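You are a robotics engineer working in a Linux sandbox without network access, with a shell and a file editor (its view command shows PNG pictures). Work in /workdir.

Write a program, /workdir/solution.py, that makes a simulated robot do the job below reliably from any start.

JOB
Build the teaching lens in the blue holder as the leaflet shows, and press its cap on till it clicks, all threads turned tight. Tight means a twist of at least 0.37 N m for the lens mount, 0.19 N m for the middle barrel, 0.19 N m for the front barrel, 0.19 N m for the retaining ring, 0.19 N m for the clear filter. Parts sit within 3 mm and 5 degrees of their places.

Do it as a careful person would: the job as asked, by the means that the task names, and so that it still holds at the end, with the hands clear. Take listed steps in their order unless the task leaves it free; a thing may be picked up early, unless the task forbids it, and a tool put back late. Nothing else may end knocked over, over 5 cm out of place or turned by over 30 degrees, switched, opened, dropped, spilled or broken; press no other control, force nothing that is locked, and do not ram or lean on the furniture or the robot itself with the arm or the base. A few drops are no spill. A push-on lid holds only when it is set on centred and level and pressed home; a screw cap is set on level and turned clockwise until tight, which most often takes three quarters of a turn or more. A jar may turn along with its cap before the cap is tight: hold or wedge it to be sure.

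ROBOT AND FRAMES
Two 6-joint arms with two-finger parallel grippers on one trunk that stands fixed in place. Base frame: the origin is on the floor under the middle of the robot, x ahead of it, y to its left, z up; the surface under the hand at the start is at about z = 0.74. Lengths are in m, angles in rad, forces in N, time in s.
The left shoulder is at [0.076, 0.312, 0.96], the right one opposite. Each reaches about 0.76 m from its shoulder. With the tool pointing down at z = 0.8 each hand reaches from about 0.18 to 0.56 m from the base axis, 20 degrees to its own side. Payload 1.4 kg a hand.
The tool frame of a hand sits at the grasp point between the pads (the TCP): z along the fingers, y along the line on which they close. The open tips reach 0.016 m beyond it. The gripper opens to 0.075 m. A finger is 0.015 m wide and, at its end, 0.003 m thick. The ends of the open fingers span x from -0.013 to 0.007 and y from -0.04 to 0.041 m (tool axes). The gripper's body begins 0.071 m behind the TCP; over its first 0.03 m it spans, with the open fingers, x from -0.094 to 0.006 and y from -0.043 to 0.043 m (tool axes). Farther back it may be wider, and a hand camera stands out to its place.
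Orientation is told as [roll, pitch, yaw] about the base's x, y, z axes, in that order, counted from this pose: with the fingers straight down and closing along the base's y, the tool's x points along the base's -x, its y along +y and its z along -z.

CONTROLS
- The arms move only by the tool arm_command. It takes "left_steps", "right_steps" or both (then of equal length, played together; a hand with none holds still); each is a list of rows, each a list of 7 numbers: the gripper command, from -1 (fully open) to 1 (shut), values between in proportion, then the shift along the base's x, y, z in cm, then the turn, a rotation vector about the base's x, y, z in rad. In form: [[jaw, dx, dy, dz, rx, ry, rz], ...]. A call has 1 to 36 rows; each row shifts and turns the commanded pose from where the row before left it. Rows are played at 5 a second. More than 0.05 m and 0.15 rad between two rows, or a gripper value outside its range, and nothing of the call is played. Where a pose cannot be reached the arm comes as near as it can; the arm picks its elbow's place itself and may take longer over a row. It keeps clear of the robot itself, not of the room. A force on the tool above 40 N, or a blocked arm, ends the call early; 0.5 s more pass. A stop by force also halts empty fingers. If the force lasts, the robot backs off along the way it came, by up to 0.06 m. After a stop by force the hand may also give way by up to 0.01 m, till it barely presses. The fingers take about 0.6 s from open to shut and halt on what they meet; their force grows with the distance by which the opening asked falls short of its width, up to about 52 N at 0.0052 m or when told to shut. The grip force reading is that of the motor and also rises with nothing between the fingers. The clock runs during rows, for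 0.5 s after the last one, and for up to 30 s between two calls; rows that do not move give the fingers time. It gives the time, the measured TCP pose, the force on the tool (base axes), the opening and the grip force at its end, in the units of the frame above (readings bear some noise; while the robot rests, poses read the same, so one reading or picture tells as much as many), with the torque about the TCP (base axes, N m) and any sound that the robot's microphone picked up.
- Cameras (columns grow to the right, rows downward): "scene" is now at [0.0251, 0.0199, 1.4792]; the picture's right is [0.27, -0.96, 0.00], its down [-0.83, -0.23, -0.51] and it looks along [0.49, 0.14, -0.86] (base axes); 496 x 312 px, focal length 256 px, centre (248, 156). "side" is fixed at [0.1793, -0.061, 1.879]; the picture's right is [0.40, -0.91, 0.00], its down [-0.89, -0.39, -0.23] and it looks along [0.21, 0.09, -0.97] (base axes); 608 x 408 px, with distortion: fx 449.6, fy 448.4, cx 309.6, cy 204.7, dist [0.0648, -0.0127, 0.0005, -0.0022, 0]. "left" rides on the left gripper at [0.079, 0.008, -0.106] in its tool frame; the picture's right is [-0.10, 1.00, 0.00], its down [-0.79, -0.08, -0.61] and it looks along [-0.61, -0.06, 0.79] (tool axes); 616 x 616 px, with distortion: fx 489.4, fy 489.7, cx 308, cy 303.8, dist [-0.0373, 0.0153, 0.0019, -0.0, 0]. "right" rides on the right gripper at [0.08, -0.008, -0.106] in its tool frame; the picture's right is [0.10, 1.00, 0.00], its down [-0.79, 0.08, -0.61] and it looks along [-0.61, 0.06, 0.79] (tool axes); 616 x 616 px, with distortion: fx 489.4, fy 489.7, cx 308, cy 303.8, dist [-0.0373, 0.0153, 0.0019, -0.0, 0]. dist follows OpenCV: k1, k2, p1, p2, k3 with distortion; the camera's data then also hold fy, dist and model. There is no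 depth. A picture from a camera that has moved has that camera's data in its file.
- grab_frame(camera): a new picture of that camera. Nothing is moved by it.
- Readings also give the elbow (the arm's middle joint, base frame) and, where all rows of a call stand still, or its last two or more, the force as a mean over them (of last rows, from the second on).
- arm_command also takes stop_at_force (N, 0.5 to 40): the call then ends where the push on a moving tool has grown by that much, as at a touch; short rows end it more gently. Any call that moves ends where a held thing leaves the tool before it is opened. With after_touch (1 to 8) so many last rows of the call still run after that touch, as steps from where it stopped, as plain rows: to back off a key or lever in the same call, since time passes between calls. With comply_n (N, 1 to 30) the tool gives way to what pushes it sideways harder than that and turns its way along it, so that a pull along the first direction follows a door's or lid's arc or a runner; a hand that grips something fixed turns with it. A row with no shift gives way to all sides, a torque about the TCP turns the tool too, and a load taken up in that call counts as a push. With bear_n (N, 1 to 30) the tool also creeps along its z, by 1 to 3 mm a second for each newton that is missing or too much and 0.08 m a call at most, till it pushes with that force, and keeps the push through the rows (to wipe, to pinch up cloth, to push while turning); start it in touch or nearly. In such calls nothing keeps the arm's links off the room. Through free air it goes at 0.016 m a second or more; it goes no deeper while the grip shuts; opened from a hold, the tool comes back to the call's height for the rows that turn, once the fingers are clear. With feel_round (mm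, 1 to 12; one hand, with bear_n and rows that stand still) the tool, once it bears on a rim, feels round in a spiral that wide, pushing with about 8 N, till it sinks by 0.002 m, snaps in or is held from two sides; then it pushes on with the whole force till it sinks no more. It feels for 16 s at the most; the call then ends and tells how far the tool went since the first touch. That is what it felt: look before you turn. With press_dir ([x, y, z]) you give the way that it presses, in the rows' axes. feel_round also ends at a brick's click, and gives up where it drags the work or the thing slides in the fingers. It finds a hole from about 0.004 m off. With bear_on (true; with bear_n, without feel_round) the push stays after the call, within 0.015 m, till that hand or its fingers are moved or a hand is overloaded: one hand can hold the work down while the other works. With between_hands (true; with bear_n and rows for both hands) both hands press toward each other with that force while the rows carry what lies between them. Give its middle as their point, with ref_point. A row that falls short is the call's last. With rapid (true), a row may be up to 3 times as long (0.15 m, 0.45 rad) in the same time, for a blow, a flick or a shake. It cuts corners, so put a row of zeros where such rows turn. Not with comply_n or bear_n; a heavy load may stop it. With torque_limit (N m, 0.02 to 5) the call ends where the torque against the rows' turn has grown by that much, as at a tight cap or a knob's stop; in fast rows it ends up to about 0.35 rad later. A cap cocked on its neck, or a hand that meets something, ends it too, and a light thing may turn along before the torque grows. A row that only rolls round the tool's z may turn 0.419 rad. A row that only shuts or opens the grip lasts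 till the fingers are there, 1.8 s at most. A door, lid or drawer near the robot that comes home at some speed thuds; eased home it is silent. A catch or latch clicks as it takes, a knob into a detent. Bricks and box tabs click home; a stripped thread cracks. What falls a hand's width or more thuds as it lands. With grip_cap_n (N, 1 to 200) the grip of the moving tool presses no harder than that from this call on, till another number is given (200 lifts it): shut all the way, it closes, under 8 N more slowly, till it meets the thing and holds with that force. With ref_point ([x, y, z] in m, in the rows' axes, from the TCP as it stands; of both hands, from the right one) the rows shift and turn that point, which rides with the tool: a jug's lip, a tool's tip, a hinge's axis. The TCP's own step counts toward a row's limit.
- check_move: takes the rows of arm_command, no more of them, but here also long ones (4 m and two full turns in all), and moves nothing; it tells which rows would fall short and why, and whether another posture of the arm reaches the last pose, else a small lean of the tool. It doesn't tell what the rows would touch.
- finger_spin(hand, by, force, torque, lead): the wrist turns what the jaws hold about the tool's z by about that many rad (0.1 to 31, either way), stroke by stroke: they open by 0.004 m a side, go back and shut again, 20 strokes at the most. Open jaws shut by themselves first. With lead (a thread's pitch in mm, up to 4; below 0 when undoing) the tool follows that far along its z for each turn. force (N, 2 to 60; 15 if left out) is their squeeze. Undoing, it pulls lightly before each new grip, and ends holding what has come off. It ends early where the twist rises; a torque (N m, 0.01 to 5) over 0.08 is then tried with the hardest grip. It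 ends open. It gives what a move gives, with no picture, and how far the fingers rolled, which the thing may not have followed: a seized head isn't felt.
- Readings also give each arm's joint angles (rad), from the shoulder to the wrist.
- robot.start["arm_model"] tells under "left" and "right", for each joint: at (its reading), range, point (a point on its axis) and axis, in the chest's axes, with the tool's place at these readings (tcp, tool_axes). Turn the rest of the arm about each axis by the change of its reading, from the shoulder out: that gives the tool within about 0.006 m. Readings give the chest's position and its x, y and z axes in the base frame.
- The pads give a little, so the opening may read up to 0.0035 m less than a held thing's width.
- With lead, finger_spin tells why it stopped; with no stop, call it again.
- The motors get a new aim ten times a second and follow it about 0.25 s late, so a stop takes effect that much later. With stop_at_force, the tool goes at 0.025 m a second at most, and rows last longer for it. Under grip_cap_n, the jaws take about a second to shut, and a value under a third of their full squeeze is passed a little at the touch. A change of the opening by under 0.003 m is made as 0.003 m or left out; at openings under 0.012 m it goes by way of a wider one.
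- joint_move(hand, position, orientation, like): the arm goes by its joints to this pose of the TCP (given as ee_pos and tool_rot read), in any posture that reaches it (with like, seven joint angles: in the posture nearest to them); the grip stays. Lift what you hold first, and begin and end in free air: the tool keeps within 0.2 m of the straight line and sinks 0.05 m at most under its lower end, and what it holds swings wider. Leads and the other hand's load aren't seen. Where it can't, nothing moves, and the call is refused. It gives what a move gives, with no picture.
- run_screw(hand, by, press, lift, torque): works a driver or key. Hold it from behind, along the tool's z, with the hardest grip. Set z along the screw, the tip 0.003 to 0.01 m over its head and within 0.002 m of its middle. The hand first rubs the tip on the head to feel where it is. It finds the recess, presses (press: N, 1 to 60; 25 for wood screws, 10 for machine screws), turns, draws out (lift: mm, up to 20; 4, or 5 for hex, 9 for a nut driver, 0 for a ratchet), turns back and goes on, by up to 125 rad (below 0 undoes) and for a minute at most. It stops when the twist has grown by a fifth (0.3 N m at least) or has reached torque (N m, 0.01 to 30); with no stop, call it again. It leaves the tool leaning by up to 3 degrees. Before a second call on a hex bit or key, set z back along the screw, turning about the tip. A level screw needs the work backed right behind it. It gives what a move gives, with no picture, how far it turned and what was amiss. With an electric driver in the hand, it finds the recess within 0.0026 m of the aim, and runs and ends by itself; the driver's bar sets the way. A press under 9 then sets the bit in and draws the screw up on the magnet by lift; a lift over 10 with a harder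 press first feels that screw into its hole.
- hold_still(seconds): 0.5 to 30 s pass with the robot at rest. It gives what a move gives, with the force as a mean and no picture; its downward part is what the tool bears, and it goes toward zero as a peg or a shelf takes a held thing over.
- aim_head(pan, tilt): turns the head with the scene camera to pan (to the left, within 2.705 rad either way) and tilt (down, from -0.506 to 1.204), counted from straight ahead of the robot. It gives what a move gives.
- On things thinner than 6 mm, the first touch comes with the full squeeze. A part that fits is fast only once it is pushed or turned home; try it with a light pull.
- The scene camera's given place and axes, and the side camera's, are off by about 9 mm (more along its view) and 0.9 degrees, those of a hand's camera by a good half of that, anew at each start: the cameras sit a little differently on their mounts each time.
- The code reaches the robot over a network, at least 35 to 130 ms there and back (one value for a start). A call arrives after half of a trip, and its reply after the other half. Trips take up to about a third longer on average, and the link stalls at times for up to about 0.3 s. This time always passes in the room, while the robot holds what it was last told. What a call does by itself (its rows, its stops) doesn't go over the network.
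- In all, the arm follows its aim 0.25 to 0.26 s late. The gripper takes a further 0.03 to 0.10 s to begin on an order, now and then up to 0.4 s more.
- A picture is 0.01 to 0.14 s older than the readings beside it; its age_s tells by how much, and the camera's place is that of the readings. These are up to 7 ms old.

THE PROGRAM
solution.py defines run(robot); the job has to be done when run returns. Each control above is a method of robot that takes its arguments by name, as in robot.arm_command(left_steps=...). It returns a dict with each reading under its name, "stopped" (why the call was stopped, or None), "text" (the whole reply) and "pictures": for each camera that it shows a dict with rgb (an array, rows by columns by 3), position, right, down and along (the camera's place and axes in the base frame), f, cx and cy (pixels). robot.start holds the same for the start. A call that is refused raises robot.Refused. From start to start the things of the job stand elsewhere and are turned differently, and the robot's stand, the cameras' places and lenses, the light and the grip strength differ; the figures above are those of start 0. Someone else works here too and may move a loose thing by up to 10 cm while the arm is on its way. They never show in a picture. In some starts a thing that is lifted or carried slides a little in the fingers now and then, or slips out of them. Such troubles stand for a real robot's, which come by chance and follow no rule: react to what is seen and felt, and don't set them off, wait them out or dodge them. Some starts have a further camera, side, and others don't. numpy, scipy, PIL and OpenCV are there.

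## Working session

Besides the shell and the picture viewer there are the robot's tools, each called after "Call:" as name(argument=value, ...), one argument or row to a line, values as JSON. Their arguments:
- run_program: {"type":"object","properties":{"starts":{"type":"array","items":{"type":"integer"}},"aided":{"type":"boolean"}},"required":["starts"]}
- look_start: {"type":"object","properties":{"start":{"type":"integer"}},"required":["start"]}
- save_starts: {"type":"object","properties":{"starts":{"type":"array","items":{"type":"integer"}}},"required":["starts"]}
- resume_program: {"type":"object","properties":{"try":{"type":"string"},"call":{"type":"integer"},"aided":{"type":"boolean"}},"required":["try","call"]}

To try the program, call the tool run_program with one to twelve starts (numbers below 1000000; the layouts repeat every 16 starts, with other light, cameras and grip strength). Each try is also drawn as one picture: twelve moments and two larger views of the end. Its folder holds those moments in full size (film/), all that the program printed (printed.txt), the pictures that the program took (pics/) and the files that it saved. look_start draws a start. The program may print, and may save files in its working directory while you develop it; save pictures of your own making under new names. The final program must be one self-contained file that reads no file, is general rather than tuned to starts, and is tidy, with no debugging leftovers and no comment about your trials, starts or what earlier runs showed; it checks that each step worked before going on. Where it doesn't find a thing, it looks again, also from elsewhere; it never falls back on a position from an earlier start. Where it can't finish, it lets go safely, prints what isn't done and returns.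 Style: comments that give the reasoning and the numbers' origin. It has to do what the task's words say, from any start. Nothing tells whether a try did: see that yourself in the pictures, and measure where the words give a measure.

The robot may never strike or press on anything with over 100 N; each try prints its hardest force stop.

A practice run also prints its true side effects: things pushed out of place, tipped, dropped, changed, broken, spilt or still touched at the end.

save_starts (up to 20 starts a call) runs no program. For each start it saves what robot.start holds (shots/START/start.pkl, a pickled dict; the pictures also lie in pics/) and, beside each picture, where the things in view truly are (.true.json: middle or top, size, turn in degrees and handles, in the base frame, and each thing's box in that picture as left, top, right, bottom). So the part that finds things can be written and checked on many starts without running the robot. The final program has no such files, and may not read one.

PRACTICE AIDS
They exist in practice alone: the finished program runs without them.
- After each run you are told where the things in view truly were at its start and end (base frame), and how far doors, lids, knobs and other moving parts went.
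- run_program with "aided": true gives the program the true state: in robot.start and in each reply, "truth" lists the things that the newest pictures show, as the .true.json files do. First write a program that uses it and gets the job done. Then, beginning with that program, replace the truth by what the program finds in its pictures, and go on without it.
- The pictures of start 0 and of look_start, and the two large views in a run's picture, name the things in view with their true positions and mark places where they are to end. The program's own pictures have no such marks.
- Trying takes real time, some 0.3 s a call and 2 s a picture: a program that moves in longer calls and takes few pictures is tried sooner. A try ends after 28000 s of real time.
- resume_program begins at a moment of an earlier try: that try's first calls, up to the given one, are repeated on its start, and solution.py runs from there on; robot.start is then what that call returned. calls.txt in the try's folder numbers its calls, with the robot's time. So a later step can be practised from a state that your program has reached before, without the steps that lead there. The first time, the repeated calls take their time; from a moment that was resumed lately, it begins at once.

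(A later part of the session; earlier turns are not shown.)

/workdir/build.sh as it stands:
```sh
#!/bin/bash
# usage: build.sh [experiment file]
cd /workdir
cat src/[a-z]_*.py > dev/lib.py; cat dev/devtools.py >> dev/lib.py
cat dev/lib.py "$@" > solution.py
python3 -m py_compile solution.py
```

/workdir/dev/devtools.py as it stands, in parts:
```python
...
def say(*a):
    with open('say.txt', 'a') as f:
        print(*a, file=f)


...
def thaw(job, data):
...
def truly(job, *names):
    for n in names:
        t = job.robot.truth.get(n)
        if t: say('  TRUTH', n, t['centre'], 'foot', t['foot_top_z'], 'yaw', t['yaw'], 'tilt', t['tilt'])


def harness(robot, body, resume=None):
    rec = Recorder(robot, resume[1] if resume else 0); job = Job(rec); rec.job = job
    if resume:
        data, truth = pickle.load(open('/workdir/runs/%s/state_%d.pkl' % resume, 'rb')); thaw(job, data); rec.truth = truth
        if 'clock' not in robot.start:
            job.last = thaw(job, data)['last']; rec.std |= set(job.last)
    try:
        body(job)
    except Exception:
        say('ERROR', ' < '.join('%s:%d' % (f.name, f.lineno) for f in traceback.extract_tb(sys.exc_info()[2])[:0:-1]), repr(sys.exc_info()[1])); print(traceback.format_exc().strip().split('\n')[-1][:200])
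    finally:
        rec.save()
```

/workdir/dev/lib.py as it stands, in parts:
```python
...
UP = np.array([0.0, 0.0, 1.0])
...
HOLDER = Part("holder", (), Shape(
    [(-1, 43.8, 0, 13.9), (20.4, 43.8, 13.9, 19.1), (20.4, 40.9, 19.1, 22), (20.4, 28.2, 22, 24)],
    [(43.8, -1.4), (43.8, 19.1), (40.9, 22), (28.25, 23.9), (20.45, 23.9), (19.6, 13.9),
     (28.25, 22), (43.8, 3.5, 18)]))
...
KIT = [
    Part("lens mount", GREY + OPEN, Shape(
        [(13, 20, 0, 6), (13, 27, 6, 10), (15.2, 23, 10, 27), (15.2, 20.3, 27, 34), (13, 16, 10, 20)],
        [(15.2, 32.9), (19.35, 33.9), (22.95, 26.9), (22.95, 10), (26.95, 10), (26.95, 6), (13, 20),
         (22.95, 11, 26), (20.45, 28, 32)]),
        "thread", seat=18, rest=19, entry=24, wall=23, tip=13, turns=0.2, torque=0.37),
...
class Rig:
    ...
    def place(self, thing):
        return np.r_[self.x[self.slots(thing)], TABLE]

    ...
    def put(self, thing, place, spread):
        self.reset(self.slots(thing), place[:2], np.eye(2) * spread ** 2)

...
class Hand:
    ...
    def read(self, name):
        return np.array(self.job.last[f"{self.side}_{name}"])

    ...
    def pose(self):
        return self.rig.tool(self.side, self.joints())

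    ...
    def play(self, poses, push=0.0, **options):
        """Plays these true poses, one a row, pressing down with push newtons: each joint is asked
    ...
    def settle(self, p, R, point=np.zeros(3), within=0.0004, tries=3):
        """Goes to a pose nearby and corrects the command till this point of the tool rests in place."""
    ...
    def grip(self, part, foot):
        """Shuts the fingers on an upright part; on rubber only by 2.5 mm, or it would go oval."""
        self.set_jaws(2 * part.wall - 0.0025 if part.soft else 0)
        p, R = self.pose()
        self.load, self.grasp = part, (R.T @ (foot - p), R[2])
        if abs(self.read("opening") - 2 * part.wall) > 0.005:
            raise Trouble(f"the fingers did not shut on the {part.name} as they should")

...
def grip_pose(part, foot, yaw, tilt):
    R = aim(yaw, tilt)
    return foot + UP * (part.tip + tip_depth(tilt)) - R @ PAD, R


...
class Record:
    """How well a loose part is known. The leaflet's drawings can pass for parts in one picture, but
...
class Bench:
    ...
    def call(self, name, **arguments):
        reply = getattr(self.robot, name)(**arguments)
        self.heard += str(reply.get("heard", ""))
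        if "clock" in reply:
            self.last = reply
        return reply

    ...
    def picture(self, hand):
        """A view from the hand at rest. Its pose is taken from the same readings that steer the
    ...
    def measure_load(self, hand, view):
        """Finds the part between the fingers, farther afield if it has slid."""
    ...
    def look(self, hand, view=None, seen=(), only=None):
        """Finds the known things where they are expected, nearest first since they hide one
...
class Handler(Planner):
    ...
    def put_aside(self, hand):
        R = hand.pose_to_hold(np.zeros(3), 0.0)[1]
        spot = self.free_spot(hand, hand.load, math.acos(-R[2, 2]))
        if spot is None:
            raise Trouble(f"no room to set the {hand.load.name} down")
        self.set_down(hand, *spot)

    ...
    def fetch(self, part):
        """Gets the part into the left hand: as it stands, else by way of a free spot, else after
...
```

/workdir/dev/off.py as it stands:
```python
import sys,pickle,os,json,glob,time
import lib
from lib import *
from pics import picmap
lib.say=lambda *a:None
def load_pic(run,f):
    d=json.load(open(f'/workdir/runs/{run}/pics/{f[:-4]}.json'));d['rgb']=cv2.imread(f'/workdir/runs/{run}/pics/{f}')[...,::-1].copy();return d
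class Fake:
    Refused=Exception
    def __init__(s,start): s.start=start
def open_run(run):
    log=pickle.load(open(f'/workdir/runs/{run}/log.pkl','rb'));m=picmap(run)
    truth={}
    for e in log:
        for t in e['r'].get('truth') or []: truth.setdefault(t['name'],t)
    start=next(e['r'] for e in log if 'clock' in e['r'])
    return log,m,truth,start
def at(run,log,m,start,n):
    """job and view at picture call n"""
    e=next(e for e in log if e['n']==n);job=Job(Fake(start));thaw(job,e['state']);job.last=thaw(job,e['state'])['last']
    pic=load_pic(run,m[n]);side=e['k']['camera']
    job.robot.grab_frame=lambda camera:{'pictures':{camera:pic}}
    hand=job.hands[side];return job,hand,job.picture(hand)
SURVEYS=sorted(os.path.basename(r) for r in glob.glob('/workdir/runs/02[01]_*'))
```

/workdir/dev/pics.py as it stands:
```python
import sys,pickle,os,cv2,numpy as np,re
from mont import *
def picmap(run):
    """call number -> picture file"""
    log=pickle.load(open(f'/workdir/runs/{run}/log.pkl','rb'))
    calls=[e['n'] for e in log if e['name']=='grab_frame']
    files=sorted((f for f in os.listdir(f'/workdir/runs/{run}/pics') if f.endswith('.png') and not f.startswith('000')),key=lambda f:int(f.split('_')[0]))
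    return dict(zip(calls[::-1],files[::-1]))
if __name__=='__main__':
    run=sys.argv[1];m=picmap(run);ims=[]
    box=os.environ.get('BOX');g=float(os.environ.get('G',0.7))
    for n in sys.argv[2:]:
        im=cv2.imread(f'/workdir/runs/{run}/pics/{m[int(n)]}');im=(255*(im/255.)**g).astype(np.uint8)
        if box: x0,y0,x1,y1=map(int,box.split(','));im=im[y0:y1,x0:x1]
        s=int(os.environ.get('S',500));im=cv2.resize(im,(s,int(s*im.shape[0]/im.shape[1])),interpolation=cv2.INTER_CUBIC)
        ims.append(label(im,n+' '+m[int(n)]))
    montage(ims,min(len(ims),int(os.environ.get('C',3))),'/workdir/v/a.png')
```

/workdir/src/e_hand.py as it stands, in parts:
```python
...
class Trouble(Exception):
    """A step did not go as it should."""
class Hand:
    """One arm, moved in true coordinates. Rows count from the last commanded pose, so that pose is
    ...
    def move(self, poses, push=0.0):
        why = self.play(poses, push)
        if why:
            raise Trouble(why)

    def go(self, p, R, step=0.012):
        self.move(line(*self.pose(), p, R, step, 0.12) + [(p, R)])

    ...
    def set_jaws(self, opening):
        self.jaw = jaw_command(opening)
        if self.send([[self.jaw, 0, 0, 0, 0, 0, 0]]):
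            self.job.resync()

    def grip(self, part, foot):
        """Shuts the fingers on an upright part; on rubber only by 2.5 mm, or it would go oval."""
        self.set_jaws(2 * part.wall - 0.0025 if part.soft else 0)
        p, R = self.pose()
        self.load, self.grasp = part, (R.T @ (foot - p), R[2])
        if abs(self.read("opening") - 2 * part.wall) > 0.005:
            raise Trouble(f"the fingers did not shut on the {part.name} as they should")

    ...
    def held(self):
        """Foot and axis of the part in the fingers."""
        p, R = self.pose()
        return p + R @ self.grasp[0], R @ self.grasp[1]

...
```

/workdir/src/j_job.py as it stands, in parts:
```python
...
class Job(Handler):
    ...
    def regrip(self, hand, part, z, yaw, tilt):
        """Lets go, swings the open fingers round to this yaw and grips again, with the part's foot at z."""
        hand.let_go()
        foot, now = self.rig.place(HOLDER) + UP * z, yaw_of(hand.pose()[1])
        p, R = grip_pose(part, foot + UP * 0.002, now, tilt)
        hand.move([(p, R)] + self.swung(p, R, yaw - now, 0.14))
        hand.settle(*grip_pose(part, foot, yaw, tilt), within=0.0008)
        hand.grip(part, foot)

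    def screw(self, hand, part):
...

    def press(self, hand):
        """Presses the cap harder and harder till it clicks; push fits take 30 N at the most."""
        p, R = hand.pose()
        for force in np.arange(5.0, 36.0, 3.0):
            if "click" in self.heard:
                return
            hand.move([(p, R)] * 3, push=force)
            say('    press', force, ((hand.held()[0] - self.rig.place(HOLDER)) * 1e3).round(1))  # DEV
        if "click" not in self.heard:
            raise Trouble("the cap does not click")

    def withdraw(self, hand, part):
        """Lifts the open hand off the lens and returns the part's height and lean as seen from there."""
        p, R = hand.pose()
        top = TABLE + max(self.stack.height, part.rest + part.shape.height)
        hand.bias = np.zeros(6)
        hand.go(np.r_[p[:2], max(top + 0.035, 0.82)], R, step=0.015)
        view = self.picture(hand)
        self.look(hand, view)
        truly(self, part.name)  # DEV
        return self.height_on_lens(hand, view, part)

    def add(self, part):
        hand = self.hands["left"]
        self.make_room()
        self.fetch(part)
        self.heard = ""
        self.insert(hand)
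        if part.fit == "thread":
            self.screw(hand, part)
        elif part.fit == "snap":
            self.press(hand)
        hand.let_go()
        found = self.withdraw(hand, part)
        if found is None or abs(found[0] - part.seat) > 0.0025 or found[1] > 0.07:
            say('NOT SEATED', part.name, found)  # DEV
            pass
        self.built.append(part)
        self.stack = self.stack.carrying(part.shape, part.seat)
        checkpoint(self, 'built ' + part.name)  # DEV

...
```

```bash
cd /workdir; ./show.py 025_start0 100; ./show.py 025_start0 875 -v; ./show.py 025_start1 118 -v
```

```text
025_start0  |110:load front cap (0.80,1,[-4.7,0.4,-1.9],[-0.2,-0.7,0.1])
fetch lens mount [0.536 0.2717 0.74 ] [ 0. -0.06 0.42] |170:on lens lens mount 0.76 z 18.0 aside 0.0 lean 0.2 depth -0.6 == 170 built lens mount
fetch small  [0.5849 0.1612 0.74 ] [ 0. -0.26 0.42] |207:on lens small  0.86 z 38.2 aside 0.1 lean 0.2 depth 0.0 == 207 built small 
fetch aperture ring [0.3974 0.4128 0.74 ] [0. 0.32 0.42] |253:on lens aperture ring 0.84 z 28.3 aside 0.0 lean 0.1 depth 0.3 == 253 built aperture ring
fetch middle barrel [0.3957 0.0232 0.74 ] [ 0. -0.69 0.42] |363:MISS holder (0.39 0.84,[0.2,0.2,-0.3]) |363:on lens middle barrel 0.63 z 45.9 aside 0.3 lean 0.4 depth -1.1 == 363 built middle barrel
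fetch iris unit [0.3874 0.233 0.74 ] [ 0. -0.2 0.42] |403:on lens iris unit 0.84 z 75.9 aside 0.3 lean 0.3 depth -0.6 == 403 built iris unit
fetch flat  [ 0.3653 -0.1452 0.74 ] [ 0. -0.97 0.42] |441:on lens flat  0.87 z 91.6 aside 0.2 lean 0.6 depth -0.2 == 441 built flat 
fetch focus ring [0.4641 0.6124 0.74 ] [0. 0.66 0.42]
#452 l 1 p [0.4594 0.6091 0.7641] yaw 0.66 F [-0.03,-0.06,0.57] Tz -0.05 op 0.0537 1.4 stopped in row 1 (left hand): the held thing left the tool  |497:on lens focus ring 0.63 z 55.0 aside 0.4 lean 1.3 depth -0.1 == 497 built focus ring
fetch front barrel [ 0.5404 -0.0051 0.74 ] [ 0. -0.57 0.42] |602:MISS holder (0.31 0.56,[0.7,0.5,-0.8]) |602:on lens front barrel 0.74 z 80.5 aside 0.7 lean 0.4 depth -0.2 == 602 built front barrel
fetch large  [0.3298 0.5553 0.74 ] [0. 0.76 0.42] |636:on lens large  0.82 z 112.3 aside 0.0 lean 0.3 depth 0.4 == 636 built large 
fetch retaining ring [ 0.6458 -0.2566 0.74 ] None
relay retaining ring right 0.07 0.51
fetch retaining ring [ 0.4015 -0.0193 0.74 ] [ 0. -0.75 0.42] |781:on lens retaining ring 0.72 z 118.0 aside 0.0 lean 0.1 depth -0.8 == 781 built retaining ring
fetch clear filter [0.4312 0.1501 0.74 ] [ 1.01 -0.08 0.52] |864:on lens clear filter 0.68 z 137.6 aside 0.1 lean 0.2 depth -0.2 == 864 built clear filter
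fetch front cap [0.3217 0.0994 0.74 ] [ 0. -0.65 0.42] |893:press 5.0 [ 1.2 -0.5 144.7] |894:press 8.0 [ 1.1 0.2 143.6] |895:press 11.0 [ 0.6 0. 142.7]
#896 l 3 p [0.5076 0.1433 0.9012] yaw -0.34 F [-0.29,-0.81,12.77] Tz 0.04 op 0.0552 52.3 {heard: snap} |896:press 14.0 [ -0. 0. 141.1] |897:press 17.0 [ -0.9 1. 140.1] |898:press 20.0 [ -1.4 1.3 139.4] |899:press 23.0 [ -2.5 1.8 137.6] |900:press 26.0 [ -3.5 1.9 136.1] |901:press 29.0 [ -3.9 2.3 135.3] |902:press 32.0 [ -5. 2.1 130.4] |903:press 35.0 [ -5.1 2.7 129.4]
ERROR press:1597 < add:1619 < build:1634 Trouble(the cap does not click)
025_start0 
#875 l 4 p [0.3147 0.1035 0.8165] yaw -0.66 F [0.0,-0.8,-0.2] Tz 0.01 op 0.0552 51.3 
#877 |load front cap (0.79,1,[-0.8,-0.4,0.8],[0.1,-0.9,-0.0])
#878 l 18 p [0.5057 0.1431 0.9239] yaw -0.35 F [-0.15,-0.15,0.45] Tz 0.02 op 0.0552 51.6 
#880 |load front cap (0.75,1,[-0.0,-0.0,0.0],[0.1,-0.1,-0.0]) |seen holder (0.62 0.43,[0.8,0.0,-0.8]) |held [ -1.6 -1.7 163.7] |TRUTH front cap [0.517,0.139,0.911] foot [0.904,0.917] yaw -157.0 tilt 1
#881 l 2 p [0.506 0.1433 0.9156] yaw -0.35 F [3.3,-0.5,-0.4] Tz 0.01 op 0.0552 51.9 
#882 l 2 p [0.5065 0.1435 0.9153] yaw -0.35 F [-0.9,-0.7,-0.2] Tz -0.03 op 0.0552 51.7 
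#883 l 2 p [0.5085 0.1429 0.9156] yaw -0.34 F [1.8,-1.7,0.2] Tz -0.01 op 0.0552 52.0 
#885 |load front cap (0.73,1,[-0.0,0.0,0.0],[-0.0,-0.0,0.0]) |seen holder (0.65 0.43,[0.5,-0.1,-0.4]) |held [ 1. -1. 154.9] |TRUTH front cap [0.52,0.139,0.902] foot [0.896,0.908] yaw -157.0 tilt 1 == 885 hover front cap |foot [ 1. -1. 154.9]
#886 l 2 p [0.5087 0.1424 0.9123] yaw -0.34 F [0.3,0.5,-1.3] Tz -0.02 op 0.0552 51.7  |foot [ 1.2 -1.4 152.4]
#887 l 2 p [0.5072 0.143 0.9086] yaw -0.34 F [-0.2,-0.5,-0.1] Tz -0.03 op 0.0552 51.9  |foot [ 0. -0. 148.6]
#888 l 2 p [0.5078 0.1428 0.906 ] yaw -0.34 F [0.5,0.5,0.6] Tz 0.0 op 0.0552 52.3  |foot [ 0.8 -0.4 146. ]
#889 l 2 p [0.5088 0.1424 0.9058] yaw -0.34 F [0.7,-0.5,2.8] Tz -0.01 op 0.0552 51.7  |foot [ 1.9 -0.8 145.9]
#890 l 2 p [0.5084 0.1427 0.9057] yaw -0.33 F [0.5,-0.8,1.8] Tz 0.0 op 0.0552 51.4  |foot [ 1.6 -1. 145.5]
#891 l 2 p [0.5085 0.1424 0.9053] yaw -0.34 F [-1.0,-0.8,1.9] Tz 0.0 op 0.0552 51.8  |foot [ 1.5 -0.9 145.1]
#892 l 2 p [0.5089 0.1434 0.9055] yaw -0.34 F [-0.3,-0.3,3.0] Tz 0.0 op 0.0552 52.3  |foot [ 1.6 -0.5 144.9]
#893 l 3 p [0.5086 0.1433 0.9049] yaw -0.33 F [-1.38,0.34,2.91] Tz -0.01 op 0.0552 52.2  |press 5.0 [ 1.2 -0.5 144.7]
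#894 l 3 p [0.5085 0.1435 0.904 ] yaw -0.34 F [-0.44,-0.47,6.89] Tz 0.02 op 0.0552 51.3  |press 8.0 [ 1.1 0.2 143.6]
#895 l 3 p [0.5081 0.1434 0.903 ] yaw -0.33 F [0.4,-0.48,10.38] Tz 0.0 op 0.0552 52.3  |press 11.0 [ 0.6 0. 142.7]
#896 l 3 p [0.5076 0.1433 0.9012] yaw -0.34 F [-0.29,-0.81,12.77] Tz 0.04 op 0.0552 52.3 {heard: snap} |press 14.0 [ -0. 0. 141.1]
#897 l 3 p [0.5065 0.1447 0.9004] yaw -0.33 F [0.51,-0.8,14.89] Tz -0.02 op 0.0552 52.2  |press 17.0 [ -0.9 1. 140.1]
#898 l 3 p [0.5065 0.144 0.8996] yaw -0.33 F [-0.22,-0.98,15.97] Tz -0.01 op 0.0552 52.0  |press 20.0 [ -1.4 1.3 139.4]
#899 l 3 p [0.5051 0.145 0.8978] yaw -0.34 F [0.25,-1.31,19.65] Tz 0.04 op 0.0552 52.3  |press 23.0 [ -2.5 1.8 137.6]
#900 l 4 p [0.5046 0.1455 0.8965] yaw -0.34 F [-0.72,-0.52,20.97] Tz 0.09 op 0.0552 51.9  |press 26.0 [ -3.5 1.9 136.1]
#901 l 4 p [0.5038 0.1458 0.8956] yaw -0.34 F [1.15,-1.48,24.32] Tz 0.0 op 0.0552 52.1  |press 29.0 [ -3.9 2.3 135.3]
#902 l 4 p [0.5028 0.1454 0.8901] yaw -0.34 F [2.28,-1.49,25.65] Tz 0.02 op 0.0552 51.9  |press 32.0 [ -5. 2.1 130.4]
#903 l 4 p [0.5027 0.1455 0.8892] yaw -0.34 F [2.22,-2.04,29.03] Tz 0.05 op 0.0552 52.4  |press 35.0 [ -5.1 2.7 129.4]
ERROR press:1597 < add:1619 < build:1634 Trouble(the cap does not click)
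025_start1 
#118 l 4 p [0.4531 0.3982 0.8158] yaw 0.24 F [0.4,-0.5,-0.8] Tz 0.03 op 0.0688 0.1 
#120
fetch lens mount [0.3752 0.3344 0.74 ] [0. 0.11 0.42]
#121 l 7 p [0.3673 0.3292 0.8129] yaw 0.10 F [1.21,0.52,-0.35] Tz -0.01 op 0.0587 0.0 
#123
#124 l 3 p [0.3688 0.3335 0.8247] yaw 0.11 F [0.03,-0.51,-1.04] Tz -0.02 op 0.0587 0.1 
#125 l 6 p [0.3707 0.3339 0.7735] yaw 0.11 F [0.1,0.0,1.4] Tz 0.06 op 0.0587 0.1 
#127
#128 l 2 p [0.3706 0.3337 0.7696] yaw 0.10 F [-0.5,0.2,0.9] Tz -0.01 op 0.0587 0.1 
#129 l 1 p [0.3716 0.3331 0.7698] yaw 0.10 F [-0.14,-0.32,1.46] Tz -0.02 op 0.0446 58.9 
#130 l 4 p [0.3677 0.3332 0.8244] yaw 0.10 F [0.8,-1.0,-0.5] Tz -0.01 op 0.0 33.7 stopped in row 4 (left hand): the held thing left the tool 
ERROR move:809 < go:812 < pick:1399 < fetch:1481 < add:1613 < build:1634 Trouble(stopped in row 4 (left hand): the held thing left the tool)
```

```bash
cd /workdir; ls runs/025_start1 runs/025_start1/film; cd dev; python3 -c "
from off import *
log,m,truth,start=open_run('025_start1')
for e in log[-3:]:
    print(e['n'],e['name'],e['k'] if e['name']!='grab_frame' else '',[t for t in e['r'].get('truth') or [] if t['name']=='lens mount'], e['r'].get('heard'))
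"; tail -3 ../runs/025_start1/calls.txt | cut -c1-600
```

```text
runs/025_start1:
calls.txt
film
film.png
log.pkl
pics
printed.txt
say.txt
solution.py
state_78.pkl

runs/025_start1/film:
00_0s.png
01_14s.png
02_26s.png
03_47s.png
04_63s.png
05_77s.png
06_96s.png
07_110s.png
08_133s.png
09_159s.png
10_177s.png
11_203s.png
128 arm_command {'left_steps': [[-0.5733333333333333, -0.0012952822938228081, 0.08309257440087259, -0.41618373543982345, -7.556277002256378e-05, -2.8598135880275113e-05, 0.0012507518284171982], [-0.5733333333333333, 0.0, 0.0, 0.0, 7.233461115890203e-19, 6.834693209832862e-18, 4.6984817457365274e-18]]} [{'name': 'lens mount', 'centre': [0.374, 0.333, 0.757], 'size': [0.054, 0.054, 0.034], 'yaw': -164.0, 'tilt': 0, 'foot_top_z': [0.74, 0.774]}] None
129 arm_command {'left_steps': [[1.0, 0.0, 0.0, 0.0, 0.0, 0.0, 0.0]]} [{'name': 'lens mount', 'centre': [0.374, 0.332, 0.757], 'size': [0.054, 0.054, 0.034], 'yaw': -164.0, 'tilt': 0, 'foot_top_z': [0.74, 0.774]}] None
130 arm_command {'left_steps': [[1.0, 0.040338780433579746, -0.036364466343052904, 1.963542354249781, -0.00045756487011275874, -0.004931877442594913, -0.0037321128871932877], [1.0, 0.0229502867612974, -0.009728253844654144, 1.9308275998739077, -3.5991328024976344e-05, 2.17391247597827e-05, -0.00011280287942956881], [1.0, 0.02195705702761619, -0.008596236726055029, 1.9300702761552602, -2.974663726191633e-05, 2.053565054134295e-05, -9.16990826738932e-05], [1.0, 0.0, 0.0, 0.0, 2.0277768877803444e-18, 2.3444272944282986e-18, -2.8187263214538608e-18]]} [{'name': 'lens mount', 'centre': [0.282, 0.373, 0.762], 'size': [0.054, 0.054, 0.034], 'yaw': -69.0, 'tilt': 176, 'foot_top_z': [0.742, 0.782]}] None
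128 200.4 s arm_command
129 201.9 s arm_command
130 203.4 s arm_command
```

View /workdir/runs/025_start1/film.png

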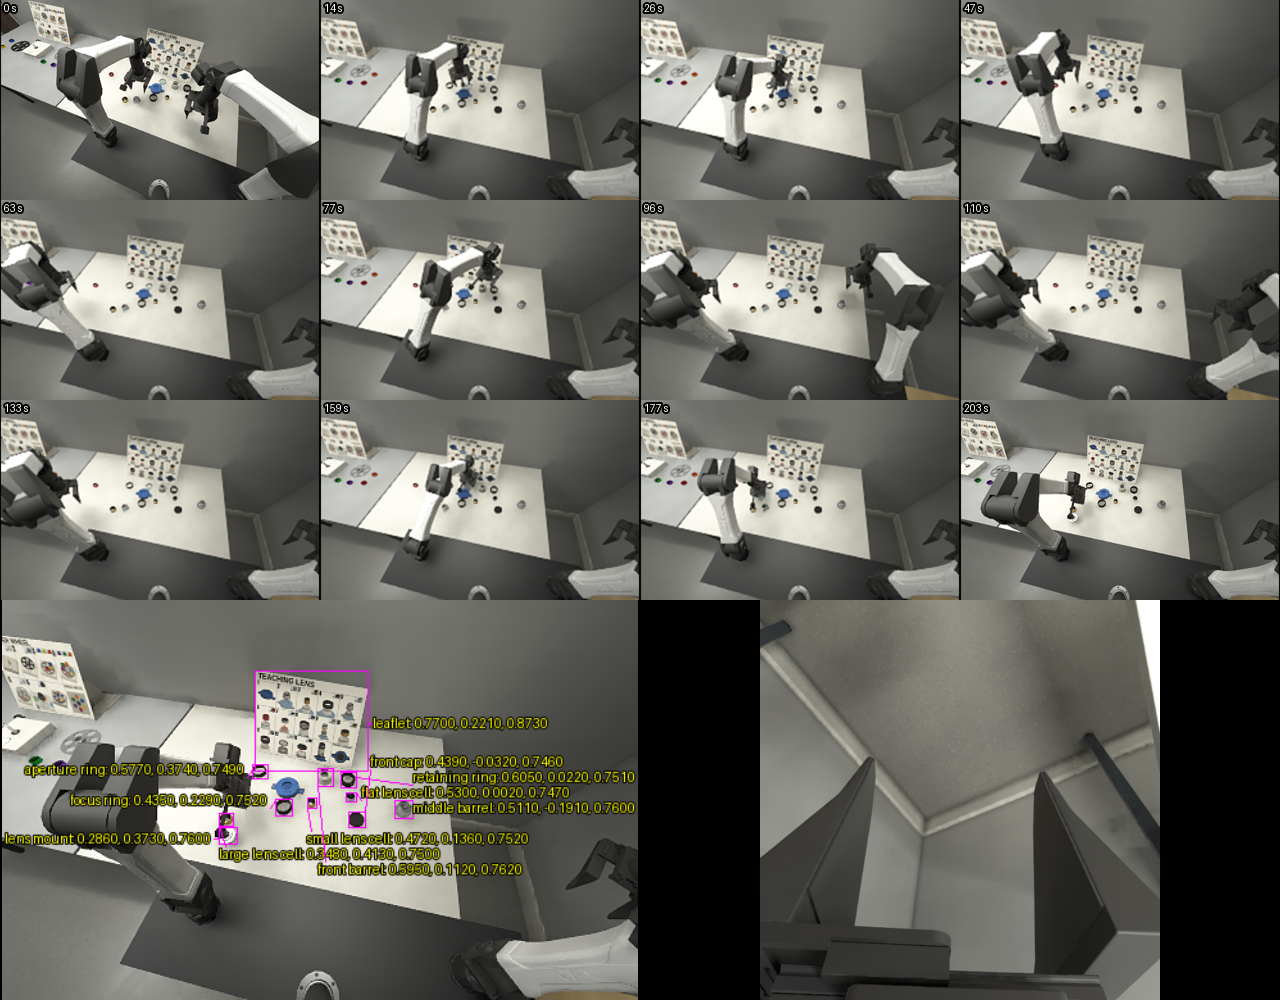

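```bash
cd /workdir; python3 - <<'E'
f='dev/devtools.py';s=open(f).read()
s=s.replace("""        data, truth = pickle.load(open('/workdir/runs/%s/state_%d.pkl' % resume, 'rb')); thaw(job, data); rec.truth = truth
""","""        try:
            data, truth = pickle.load(open('/workdir/runs/%s/state_%d.pkl' % resume, 'rb'))
        except FileNotFoundError:
            data, truth = next(e['state'] for e in pickle.load(open('/workdir/runs/%s/log.pkl' % resume[0], 'rb')) if e['n'] == resume[1]), {}
        thaw(job, data); rec.truth = truth
""")
open(f,'w').write(s)
f='src/j_job.py';s=open(f).read()
open(f,'w').write(s)
E
cat > dev/y1.py <<'E'
RESUME=('025_start1',127)
def body(job):
    hand=job.hands['left'];part=KIT[0];rig=job.rig
    job.look(hand)
    hand.settle(*grip_pose(part, rig.place(part), 0.11, 0.42), within=0.0007)
    hand.grip(part, rig.place(part));del job.loose[part]
    p,R=hand.pose()
    for k in range(1,16):
        why=hand.play([(p+UP*0.005*k,R)]);truly(job,part.name)
        if why:
            for _ in range(3): job.call('hold_still',seconds=0.5);truly(job,part.name)
            break
def run(robot): harness(robot,body,RESUME)
E
./build.sh dev/y1.py
```

```text
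(no output)
```

Call:
resume_program(
  try="025_start1",
  call=127,
  aided=true,
)

```text
start 1: the program ran to its end; ended at 214 s after 17 calls; force stops 0; side effects: none; picture: runs/026_start1/film.png
truly, at the start (base frame, m): small lens cell middle [0.472, 0.136, 0.752], turned 0.0 degrees; aperture ring middle [0.577, 0.374, 0.749], turned -129.0 degrees; iris unit middle [0.523, 0.64, 0.749], turned -114.0 degrees; flat lens cell middle [0.53, 0.002, 0.747], turned -21.0 degrees; focus ring middle [0.435, 0.229, 0.752], turned -163.0 degrees; large lens cell middle [0.348, 0.413, 0.75], turned 167.0 degrees; lens mount middle [0.374, 0.333, 0.757], turned -164.0 degrees; middle barrel middle [0.511, -0.191, 0.76], turned -56.0 degrees; front barrel middle [0.595, 0.112, 0.762], turned -64.0 degrees; retaining ring middle [0.605, 0.022, 0.751], turned 77.0 degrees; clear filter middle [0.603, 0.22, 0.745], turned 174.0 degrees; front cap middle [0.439, -0.032, 0.746], turned 69.0 degrees; leaflet middle [0.77, 0.221, 0.873], turned -94.0 degrees
truly, at the end (base frame, m): small lens cell middle [0.472, 0.136, 0.752], turned 0.0 degrees; aperture ring middle [0.577, 0.374, 0.749], turned -129.0 degrees; iris unit middle [0.523, 0.64, 0.749], turned -114.0 degrees; flat lens cell middle [0.53, 0.002, 0.747], turned -21.0 degrees; focus ring middle [0.435, 0.229, 0.752], turned -163.0 degrees; large lens cell middle [0.348, 0.413, 0.75], turned 167.0 degrees; lens mount middle [0.366, 0.332, 0.757], turned -162.0 degrees; middle barrel middle [0.511, -0.191, 0.76], turned -56.0 degrees; front barrel middle [0.595, 0.112, 0.762], turned -64.0 degrees; retaining ring middle [0.605, 0.022, 0.751], turned 77.0 degrees; clear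 filter middle [0.458, 0.398, 0.745], turned -163.0 degrees; front cap middle [0.439, -0.032, 0.746], turned 69.0 degrees; leaflet middle [0.77, 0.221, 0.873], turned -94.0 degrees
```

```bash
cd /workdir; ./show.py 026 0 -v
```

```text
026_start1 
#129
#130 l 2 p [0.3707 0.3338 0.7697] yaw 0.10 F [0.3,-0.4,0.5] Tz 0.02 op 0.0587 0.1 
#131 l 1 p [0.3717 0.3332 0.7699] yaw 0.10 F [-0.37,-0.27,1.6] Tz 0.01 op 0.0446 58.9 
#132 l 1 p [0.3671 0.3331 0.771 ] yaw 0.10 F [1.2,-1.4,-1.2] Tz 0.02 op 0.0446 59.0  |TRUTH lens mount [0.37,0.332,0.758] foot [0.741,0.776] yaw -164.0 tilt 1
#133 l 1 p [0.366 0.3332 0.7759] yaw 0.11 F [1.0,0.0,-1.3] Tz 0.03 op 0.0446 59.4  |TRUTH lens mount [0.369,0.332,0.764] foot [0.746,0.781] yaw -164.0 tilt 1
#134 l 1 p [0.3659 0.3327 0.7818] yaw 0.10 F [-0.2,-0.1,-2.0] Tz 0.0 op 0.0446 59.3  |TRUTH lens mount [0.368,0.332,0.769] foot [0.751,0.786] yaw -164.0 tilt 1
#135 l 1 p [0.3659 0.3333 0.7866] yaw 0.11 F [0.0,-0.1,-2.6] Tz 0.01 op 0.0446 58.6  |TRUTH lens mount [0.368,0.332,0.773] foot [0.756,0.791] yaw -164.0 tilt 1
#136 l 1 p [0.3662 0.3324 0.791 ] yaw 0.10 F [2.0,1.2,-2.0] Tz -0.04 op 0.0446 58.9  |TRUTH lens mount [0.368,0.332,0.778] foot [0.76,0.795] yaw -164.0 tilt 1
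#137 l 1 p [0.3658 0.3327 0.7958] yaw 0.10 F [0.4,0.4,-1.2] Tz -0.03 op 0.0446 58.8  |TRUTH lens mount [0.369,0.332,0.783] foot [0.765,0.8] yaw -164.0 tilt 1
#138 l 1 p [0.3658 0.3328 0.8012] yaw 0.10 F [0.3,0.0,-1.7] Tz -0.01 op 0.0446 58.9  |TRUTH lens mount [0.369,0.332,0.788] foot [0.771,0.806] yaw -164.0 tilt 1
#139 l 1 p [0.3659 0.3334 0.8048] yaw 0.11 F [-1.6,0.6,-1.5] Tz 0.0 op 0.0446 58.9  |TRUTH lens mount [0.369,0.332,0.792] foot [0.774,0.809] yaw -164.0 tilt 1
#140 l 1 p [0.368 0.3327 0.8118] yaw 0.10 F [0.8,0.1,0.1] Tz -0.01 op 0.037 0.0  |TRUTH lens mount [0.368,0.313,0.765] foot [0.735,0.796] yaw -164.0 tilt 27
#141 l 1 p [0.3691 0.3332 0.8126] yaw 0.10 F [-0.4,0.4,-0.9] Tz -0.01 op 0.0 45.7 stopped in row 1 (left hand): the held thing left the tool  |TRUTH lens mount [0.366,0.332,0.757] foot [0.74,0.774] yaw -162.0 tilt 0 |TRUTH lens mount [0.366,0.332,0.757] foot [0.74,0.774] yaw -162.0 tilt 0 |TRUTH lens mount [0.366,0.332,0.757] foot [0.74,0.774] yaw -162.0 tilt 0 |TRUTH lens mount [0.366,0.332,0.757] foot [0.74,0.774] yaw -162.0 tilt 0
```

```bash
cd /workdir; cat > dev/y1.py <<'E'
RESUME=('025_start1',127)
def body(job):
    hand=job.hands['left'];part=KIT[0];rig=job.rig
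    log=pickle.load(open('/workdir/runs/025_start1/log.pkl','rb'))
    for e in log:
        if e['n']>127: job.call(e['name'],**e['k']);truly(job,part.name)
    for _ in range(8): job.call('hold_still',seconds=0.5);truly(job,part.name)
    job.call('hold_still',seconds=10);truly(job,part.name)
def run(robot): harness(robot,body,RESUME)
E
./build.sh dev/y1.py
```

```text
(no output)
```

Call:
resume_program(
  try="025_start1",
  call=127,
  aided=true,
)

```text
start 1: the program ran to its end; ended at 222 s after 12 calls; force stops 0; side effects: tl mount is still touched; picture: runs/027_start1/film.png
truly, at the start (base frame, m): small lens cell middle [0.472, 0.136, 0.752], turned 0.0 degrees; aperture ring middle [0.577, 0.374, 0.749], turned -129.0 degrees; iris unit middle [0.523, 0.64, 0.749], turned -114.0 degrees; flat lens cell middle [0.53, 0.002, 0.747], turned -21.0 degrees; focus ring middle [0.435, 0.229, 0.752], turned -163.0 degrees; large lens cell middle [0.348, 0.413, 0.75], turned 167.0 degrees; lens mount middle [0.374, 0.333, 0.757], turned -164.0 degrees; middle barrel middle [0.511, -0.191, 0.76], turned -56.0 degrees; front barrel middle [0.595, 0.112, 0.762], turned -64.0 degrees; retaining ring middle [0.605, 0.022, 0.751], turned 77.0 degrees; clear filter middle [0.603, 0.22, 0.745], turned 174.0 degrees; front cap middle [0.439, -0.032, 0.746], turned 69.0 degrees; leaflet middle [0.77, 0.221, 0.873], turned -94.0 degrees
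truly, at the end (base frame, m): small lens cell middle [0.472, 0.136, 0.752], turned 0.0 degrees; aperture ring middle [0.577, 0.374, 0.749], turned -129.0 degrees; iris unit middle [0.523, 0.64, 0.749], turned -114.0 degrees; flat lens cell middle [0.53, 0.002, 0.747], turned -21.0 degrees; focus ring middle [0.435, 0.229, 0.752], turned -163.0 degrees; large lens cell middle [0.348, 0.413, 0.75], turned 167.0 degrees; lens mount middle [0.369, 0.332, 0.81], turned -164.0 degrees; middle barrel middle [0.511, -0.191, 0.76], turned -56.0 degrees; front barrel middle [0.595, 0.112, 0.762], turned -64.0 degrees; retaining ring middle [0.605, 0.022, 0.751], turned 77.0 degrees; clear filter middle [0.458, 0.398, 0.745], turned -163.0 degrees; front cap middle [0.439, -0.032, 0.746], turned 69.0 degrees; leaflet middle [0.77, 0.221, 0.873], turned -94.0 degrees
```

```bash
cd /workdir; ./show.py 027 0 -v
```

```text
027_start1 
#128 l 2 p [0.3716 0.3339 0.7698] yaw 0.11 F [0.5,0.0,0.5] Tz 0.02 op 0.0587 0.0  |TRUTH lens mount [0.374,0.333,0.757] foot [0.74,0.774] yaw -164.0 tilt 0
#129 l 1 p [0.3716 0.334 0.7696] yaw 0.10 F [-0.47,-0.13,1.36] Tz 0.01 op 0.0446 59.3  |TRUTH lens mount [0.374,0.332,0.757] foot [0.74,0.774] yaw -164.0 tilt 0
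#130 l 4 p [0.3657 0.3328 0.8223] yaw 0.10 F [0.9,-1.6,-1.9] Tz -0.06 op 0.0446 59.1  |TRUTH lens mount [0.368,0.332,0.809] foot [0.792,0.827] yaw -164.0 tilt 1 |TRUTH lens mount [0.368,0.332,0.809] foot [0.792,0.827] yaw -164.0 tilt 1 |TRUTH lens mount [0.368,0.332,0.809] foot [0.792,0.827] yaw -164.0 tilt 1 |TRUTH lens mount [0.368,0.332,0.809] foot [0.792,0.827] yaw -164.0 tilt 1 |TRUTH lens mount [0.368,0.332,0.809] foot [0.792,0.827] yaw -164.0 tilt 1 |TRUTH lens mount [0.368,0.332,0.809] foot [0.792,0.827] yaw -164.0 tilt 1 |TRUTH lens mount [0.368,0.332,0.809] foot [0.792,0.827] yaw -164.0 tilt 1 |TRUTH lens mount [0.368,0.332,0.809] foot [0.792,0.827] yaw -164.0 tilt 1 |TRUTH lens mount [0.368,0.332,0.809] foot [0.792,0.827] yaw -164.0 tilt 1 |TRUTH lens mount [0.369,0.332,0.81] foot [0.792,0.827] yaw -164.0 tilt 1
```

```bash
cd /workdir; python3 - <<'E'
def sub(f,a,b,n=1):
    s=open(f).read();assert s.count(a)>=1,(f,a);s=s.replace(a,b) if n==0 else s.replace(a,b,n);open(f,'w').write(s)
sub('src/e_hand.py','''    def grip(self, part, foot):
        """Shuts the fingers on an upright part; on rubber only by 2.5 mm, or it would go oval."""
        self.set_jaws(2 * part.wall - 0.0025 if part.soft else 0)
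''','''    def grip(self, part, foot, firm=False):
        """Shuts the fingers on an upright part. To carry it they shut by only 1.8 mm more than its
        width, which gives about 15 N (rubber needs 3 mm and goes oval with more)."""
        self.set_jaws(0 if firm else 2 * part.wall - (0.003 if part.soft else 0.0018))
''')
sub('src/j_job.py',"        hand.grip(part, foot)\n","        hand.grip(part, foot, firm=True)\n")
sub('src/j_job.py','''        if part.fit == "thread":
            self.screw''','''        if part.fit != "loose":
            hand.set_jaws(0)
        if part.fit == "thread":
            self.screw''')
s=open('src/j_job.py').read()
a=s.index('    def press');b=s.index('    def withdraw')
s=s[:a]+'''    def press(self, hand):
        """Presses the cap harder and harder till it snaps home; push fits take 30 N at the most."""
        p, R = hand.pose()
        for force in np.arange(5.0, 33.0, 3.0):
            hand.move([(p, R)] * 3, push=force)
            say('    press', force, ((hand.held()[0] - self.rig.place(HOLDER)) * 1e3).round(1))  # DEV
            if "snap" in self.heard or "click" in self.heard:
                return
        raise Trouble("the cap does not click")

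'''+s[b:]
open('src/j_job.py','w').write(s)
E
cat > dev/y2.py <<'E'
RESUME=('025_start1',78)
FIRM=%s
def body(job):
    hand=job.hands['left'];rig=job.rig
    g=Hand.grip;Hand.grip=lambda s,p,f,firm=False:g(s,p,f,FIRM)
    job.take_stock=lambda:None
    for part in [KIT[i] for i in (0,8,6,2,4,1,3,0,8,6,2,4,1,3)]:
        if part not in job.loose or job.robot.truth[part.name]['tilt']>5: continue
        try:
            job.fetch(part);p,R=hand.pose()
            for k in range(6):
                hand.go(p+np.array([-0.03,0.05,0.01])*(k%%2==0),R,step=0.03)
            job.measure_load(hand,job.picture(hand))
            job.put_aside(hand)
        except Trouble as t:
            say('TROUBLE',t,'hand',hand.pose()[0],hand.read('opening'),hand.load and hand.held()[0]);truly(job,part.name);job.call('hold_still',seconds=2);truly(job,part.name);say('AFTER',job.robot.truth[part.name])
            hand.load=None;hand.set_jaws(0.075);p,R=hand.pose();hand.go(np.r_[p[:2],0.85],R)
            rig.put(part,np.array(job.robot.truth[part.name]['centre']),0.005);job.loose[part]=Record()
def run(robot): harness(robot,body,RESUME)
E
python3 -c "open('dev/y2a.py','w').write(open('dev/y2.py').read()%'False');open('dev/y2b.py','w').write(open('dev/y2.py').read()%'True')"; ./build.sh dev/y2a.py
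```

```text
(no output)
```

Call:
resume_program(
  try="025_start1",
  call=78,
  aided=true,
)

```text
start 1: the program ran to its end; ended at 128 s after 4 calls; force stops 0; side effects: none; picture: runs/028_start1/film.png
truly, at the start (base frame, m): small lens cell middle [0.472, 0.136, 0.752], turned 0.0 degrees; aperture ring middle [0.577, 0.374, 0.749], turned -129.0 degrees; iris unit middle [0.523, 0.64, 0.749], turned -114.0 degrees; flat lens cell middle [0.53, 0.002, 0.747], turned -21.0 degrees; focus ring middle [0.435, 0.229, 0.752], turned -163.0 degrees; large lens cell middle [0.348, 0.413, 0.75], turned 167.0 degrees; lens mount middle [0.374, 0.333, 0.757], turned -164.0 degrees; middle barrel middle [0.511, -0.191, 0.76], turned -56.0 degrees; front barrel middle [0.595, 0.112, 0.762], turned -64.0 degrees; retaining ring middle [0.605, 0.022, 0.751], turned 77.0 degrees; clear filter middle [0.603, 0.22, 0.745], turned 174.0 degrees; front cap middle [0.439, -0.032, 0.746], turned 69.0 degrees; leaflet middle [0.77, 0.221, 0.873], turned -94.0 degrees
truly, at the end (base frame, m): small lens cell middle [0.472, 0.136, 0.752], turned 0.0 degrees; aperture ring middle [0.577, 0.374, 0.749], turned -129.0 degrees; iris unit middle [0.523, 0.64, 0.749], turned -114.0 degrees; flat lens cell middle [0.53, 0.002, 0.747], turned -21.0 degrees; focus ring middle [0.435, 0.229, 0.752], turned -163.0 degrees; large lens cell middle [0.348, 0.413, 0.75], turned 167.0 degrees; lens mount middle [0.374, 0.333, 0.757], turned -164.0 degrees; middle barrel middle [0.511, -0.191, 0.76], turned -56.0 degrees; front barrel middle [0.595, 0.112, 0.762], turned -64.0 degrees; retaining ring middle [0.605, 0.022, 0.751], turned 77.0 degrees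; clear filter middle [0.603, 0.22, 0.745], turned 174.0 degrees; front cap middle [0.439, -0.032, 0.746], turned 69.0 degrees; leaflet middle [0.77, 0.221, 0.873], turned -94.0 degrees
AttributeError: Can't get local object 'body.<locals>.<lambda>'
```

```bash
cd /workdir; ./show.py 028 | cut -c1-400; grep -E "rows 1 .* op 0.0[2-5]" runs/028*/say.txt | awk '{print $(NF-1),$NF}' | tr '\n' ';'
```

```text
028_start1 
fetch lens mount [0.3754 0.3338 0.74 ] [0. 0.11 0.42]
ERROR freeze:1688 < f:1667 < call:972 < picture:991 < scan:1063 < pick:1383 < fetch:1482 < body:1743 AttributeError("Cant get local object body.<locals>.<lambda>")
```

```bash
cd /workdir; sed -i 's/job.take_stock=lambda:None/Job.take_stock=lambda s:None/' dev/y2*.py; ./build.sh dev/y2a.py
```

```text
(no output)
```

Call:
resume_program(
  try="025_start1",
  call=78,
  aided=true,
)

```text
start 1: the program ran to its end; ended at 852 s after 582 calls; force stops 0; side effects: none; picture: runs/029_start1/film.png
truly, at the start (base frame, m): small lens cell middle [0.472, 0.136, 0.752], turned 0.0 degrees; aperture ring middle [0.577, 0.374, 0.749], turned -129.0 degrees; iris unit middle [0.523, 0.64, 0.749], turned -114.0 degrees; flat lens cell middle [0.53, 0.002, 0.747], turned -21.0 degrees; focus ring middle [0.435, 0.229, 0.752], turned -163.0 degrees; large lens cell middle [0.348, 0.413, 0.75], turned 167.0 degrees; lens mount middle [0.374, 0.333, 0.757], turned -164.0 degrees; middle barrel middle [0.511, -0.191, 0.76], turned -56.0 degrees; front barrel middle [0.595, 0.112, 0.762], turned -64.0 degrees; retaining ring middle [0.605, 0.022, 0.751], turned 77.0 degrees; clear filter middle [0.603, 0.22, 0.745], turned 174.0 degrees; front cap middle [0.439, -0.032,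 0.746], turned 69.0 degrees; leaflet middle [0.77, 0.221, 0.873], turned -94.0 degrees
truly, at the end (base frame, m): small lens cell middle [0.46, 0.117, 0.752], turned -3.0 degrees; aperture ring middle [0.522, 0.398, 0.749], turned -125.0 degrees; iris unit middle [0.442, 0.581, 0.749], turned -113.0 degrees; flat lens cell middle [0.53, 0.002, 0.747], turned -21.0 degrees; focus ring middle [0.399, 0.198, 0.752], turned -167.0 degrees; large lens cell middle [0.341, 0.419, 0.75], turned 173.0 degrees; lens mount middle [0.379, 0.318, 0.757], turned -166.0 degrees; middle barrel middle [0.338, -0.083, 0.76], turned -36.0 degrees; front barrel middle [0.595, 0.112, 0.762], turned -64.0 degrees; retaining ring middle [0.605, 0.022, 0.751], turned 77.0 degrees; clear filter middle [0.603, 0.22, 0.745], turned 174.0 degrees; front cap middle [0.439, -0.032, 0.746], turned 69.0 degrees
```

```bash
cd /workdir; ./show.py 029 | cut -c1-600; grep -E "rows 1 .* op 0.0[2-5]" runs/029*/say.txt | awk '{print $(NF-1),$NF}' | tr '\n' ';'
```

```text
029_start1 
fetch lens mount [0.3754 0.3338 0.74 ] [0. 0.11 0.42]
fetch large  [0.3487 0.4137 0.74 ] [0. 0.38 0.42]
fetch focus ring [0.437 0.2311 0.74 ] [ 0. -0.18 0.42]
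#165 l 1 p [0.432 0.2317 0.7654] yaw -0.19 F [-0.51,-0.17,0.77] Tz -0.03 op 0.054 1.2 stopped in row 1 (left hand): the held thing left the tool 
fetch aperture ring [0.5774 0.3764 0.74 ] [0. 0.15 0.42]
fetch iris unit [0.5204 0.6421 0.74 ] [0. 0.64 0.42]
fetch small  [0.4741 0.1378 0.74 ] [ 0. -0.37 0.42]
fetch middle barrel [ 0.516 -0.1881 0.74 ] None
relay middle barrel right 0.24 0.35
fetch middle barrel [ 0.3393 -0.0797 0.74 ] [ 0. -0.94 0.42]
fetch lens mount [0.3811 0.3197 0.74 ] [0. 0.06 0.42]
fetch large  [0.3431 0.4222 0.74 ] [0. 0.41 0.42]
fetch focus ring [0.4 0.1995 0.74 ] [ 0. -0.29 0.42]
#473 l 1 p [0.3961 0.2009 0.7628] yaw -0.29 F [-0.27,-0.19,0.81] Tz 0.0 op 0.054 1.5 stopped in row 1 (left hand): the held thing left the tool 
fetch aperture ring [0.5211 0.3992 0.74 ] [0. 0.21 0.42]
fetch iris unit [0.4399 0.5808 0.74 ] [0. 0.64 0.42]
fetch small  [0.4619 0.12 0.74 ] [ 0. -0.42 0.42]
fetch middle barrel [ 0.3403 -0.0806 0.74 ] [ 0. -0.94 0.42]
0.045 7.3;0.0591 0.0;0.041 16.1;0.0541 0.0;measured one'};0.056 16.3;0.0352 12.6;0.049 0.1;0.0291 14.9;0.0429 0.1;0.0486 18.9;0.0486 17.7;0.045 6.0;0.0591 0.0;0.041 14.7;0.0549 0.1;measured one'};0.0562 16.8;0.035 12.8;0.0488 0.1;0.0293 8.5;0.0424 0.2;0.0486 13.9;
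```

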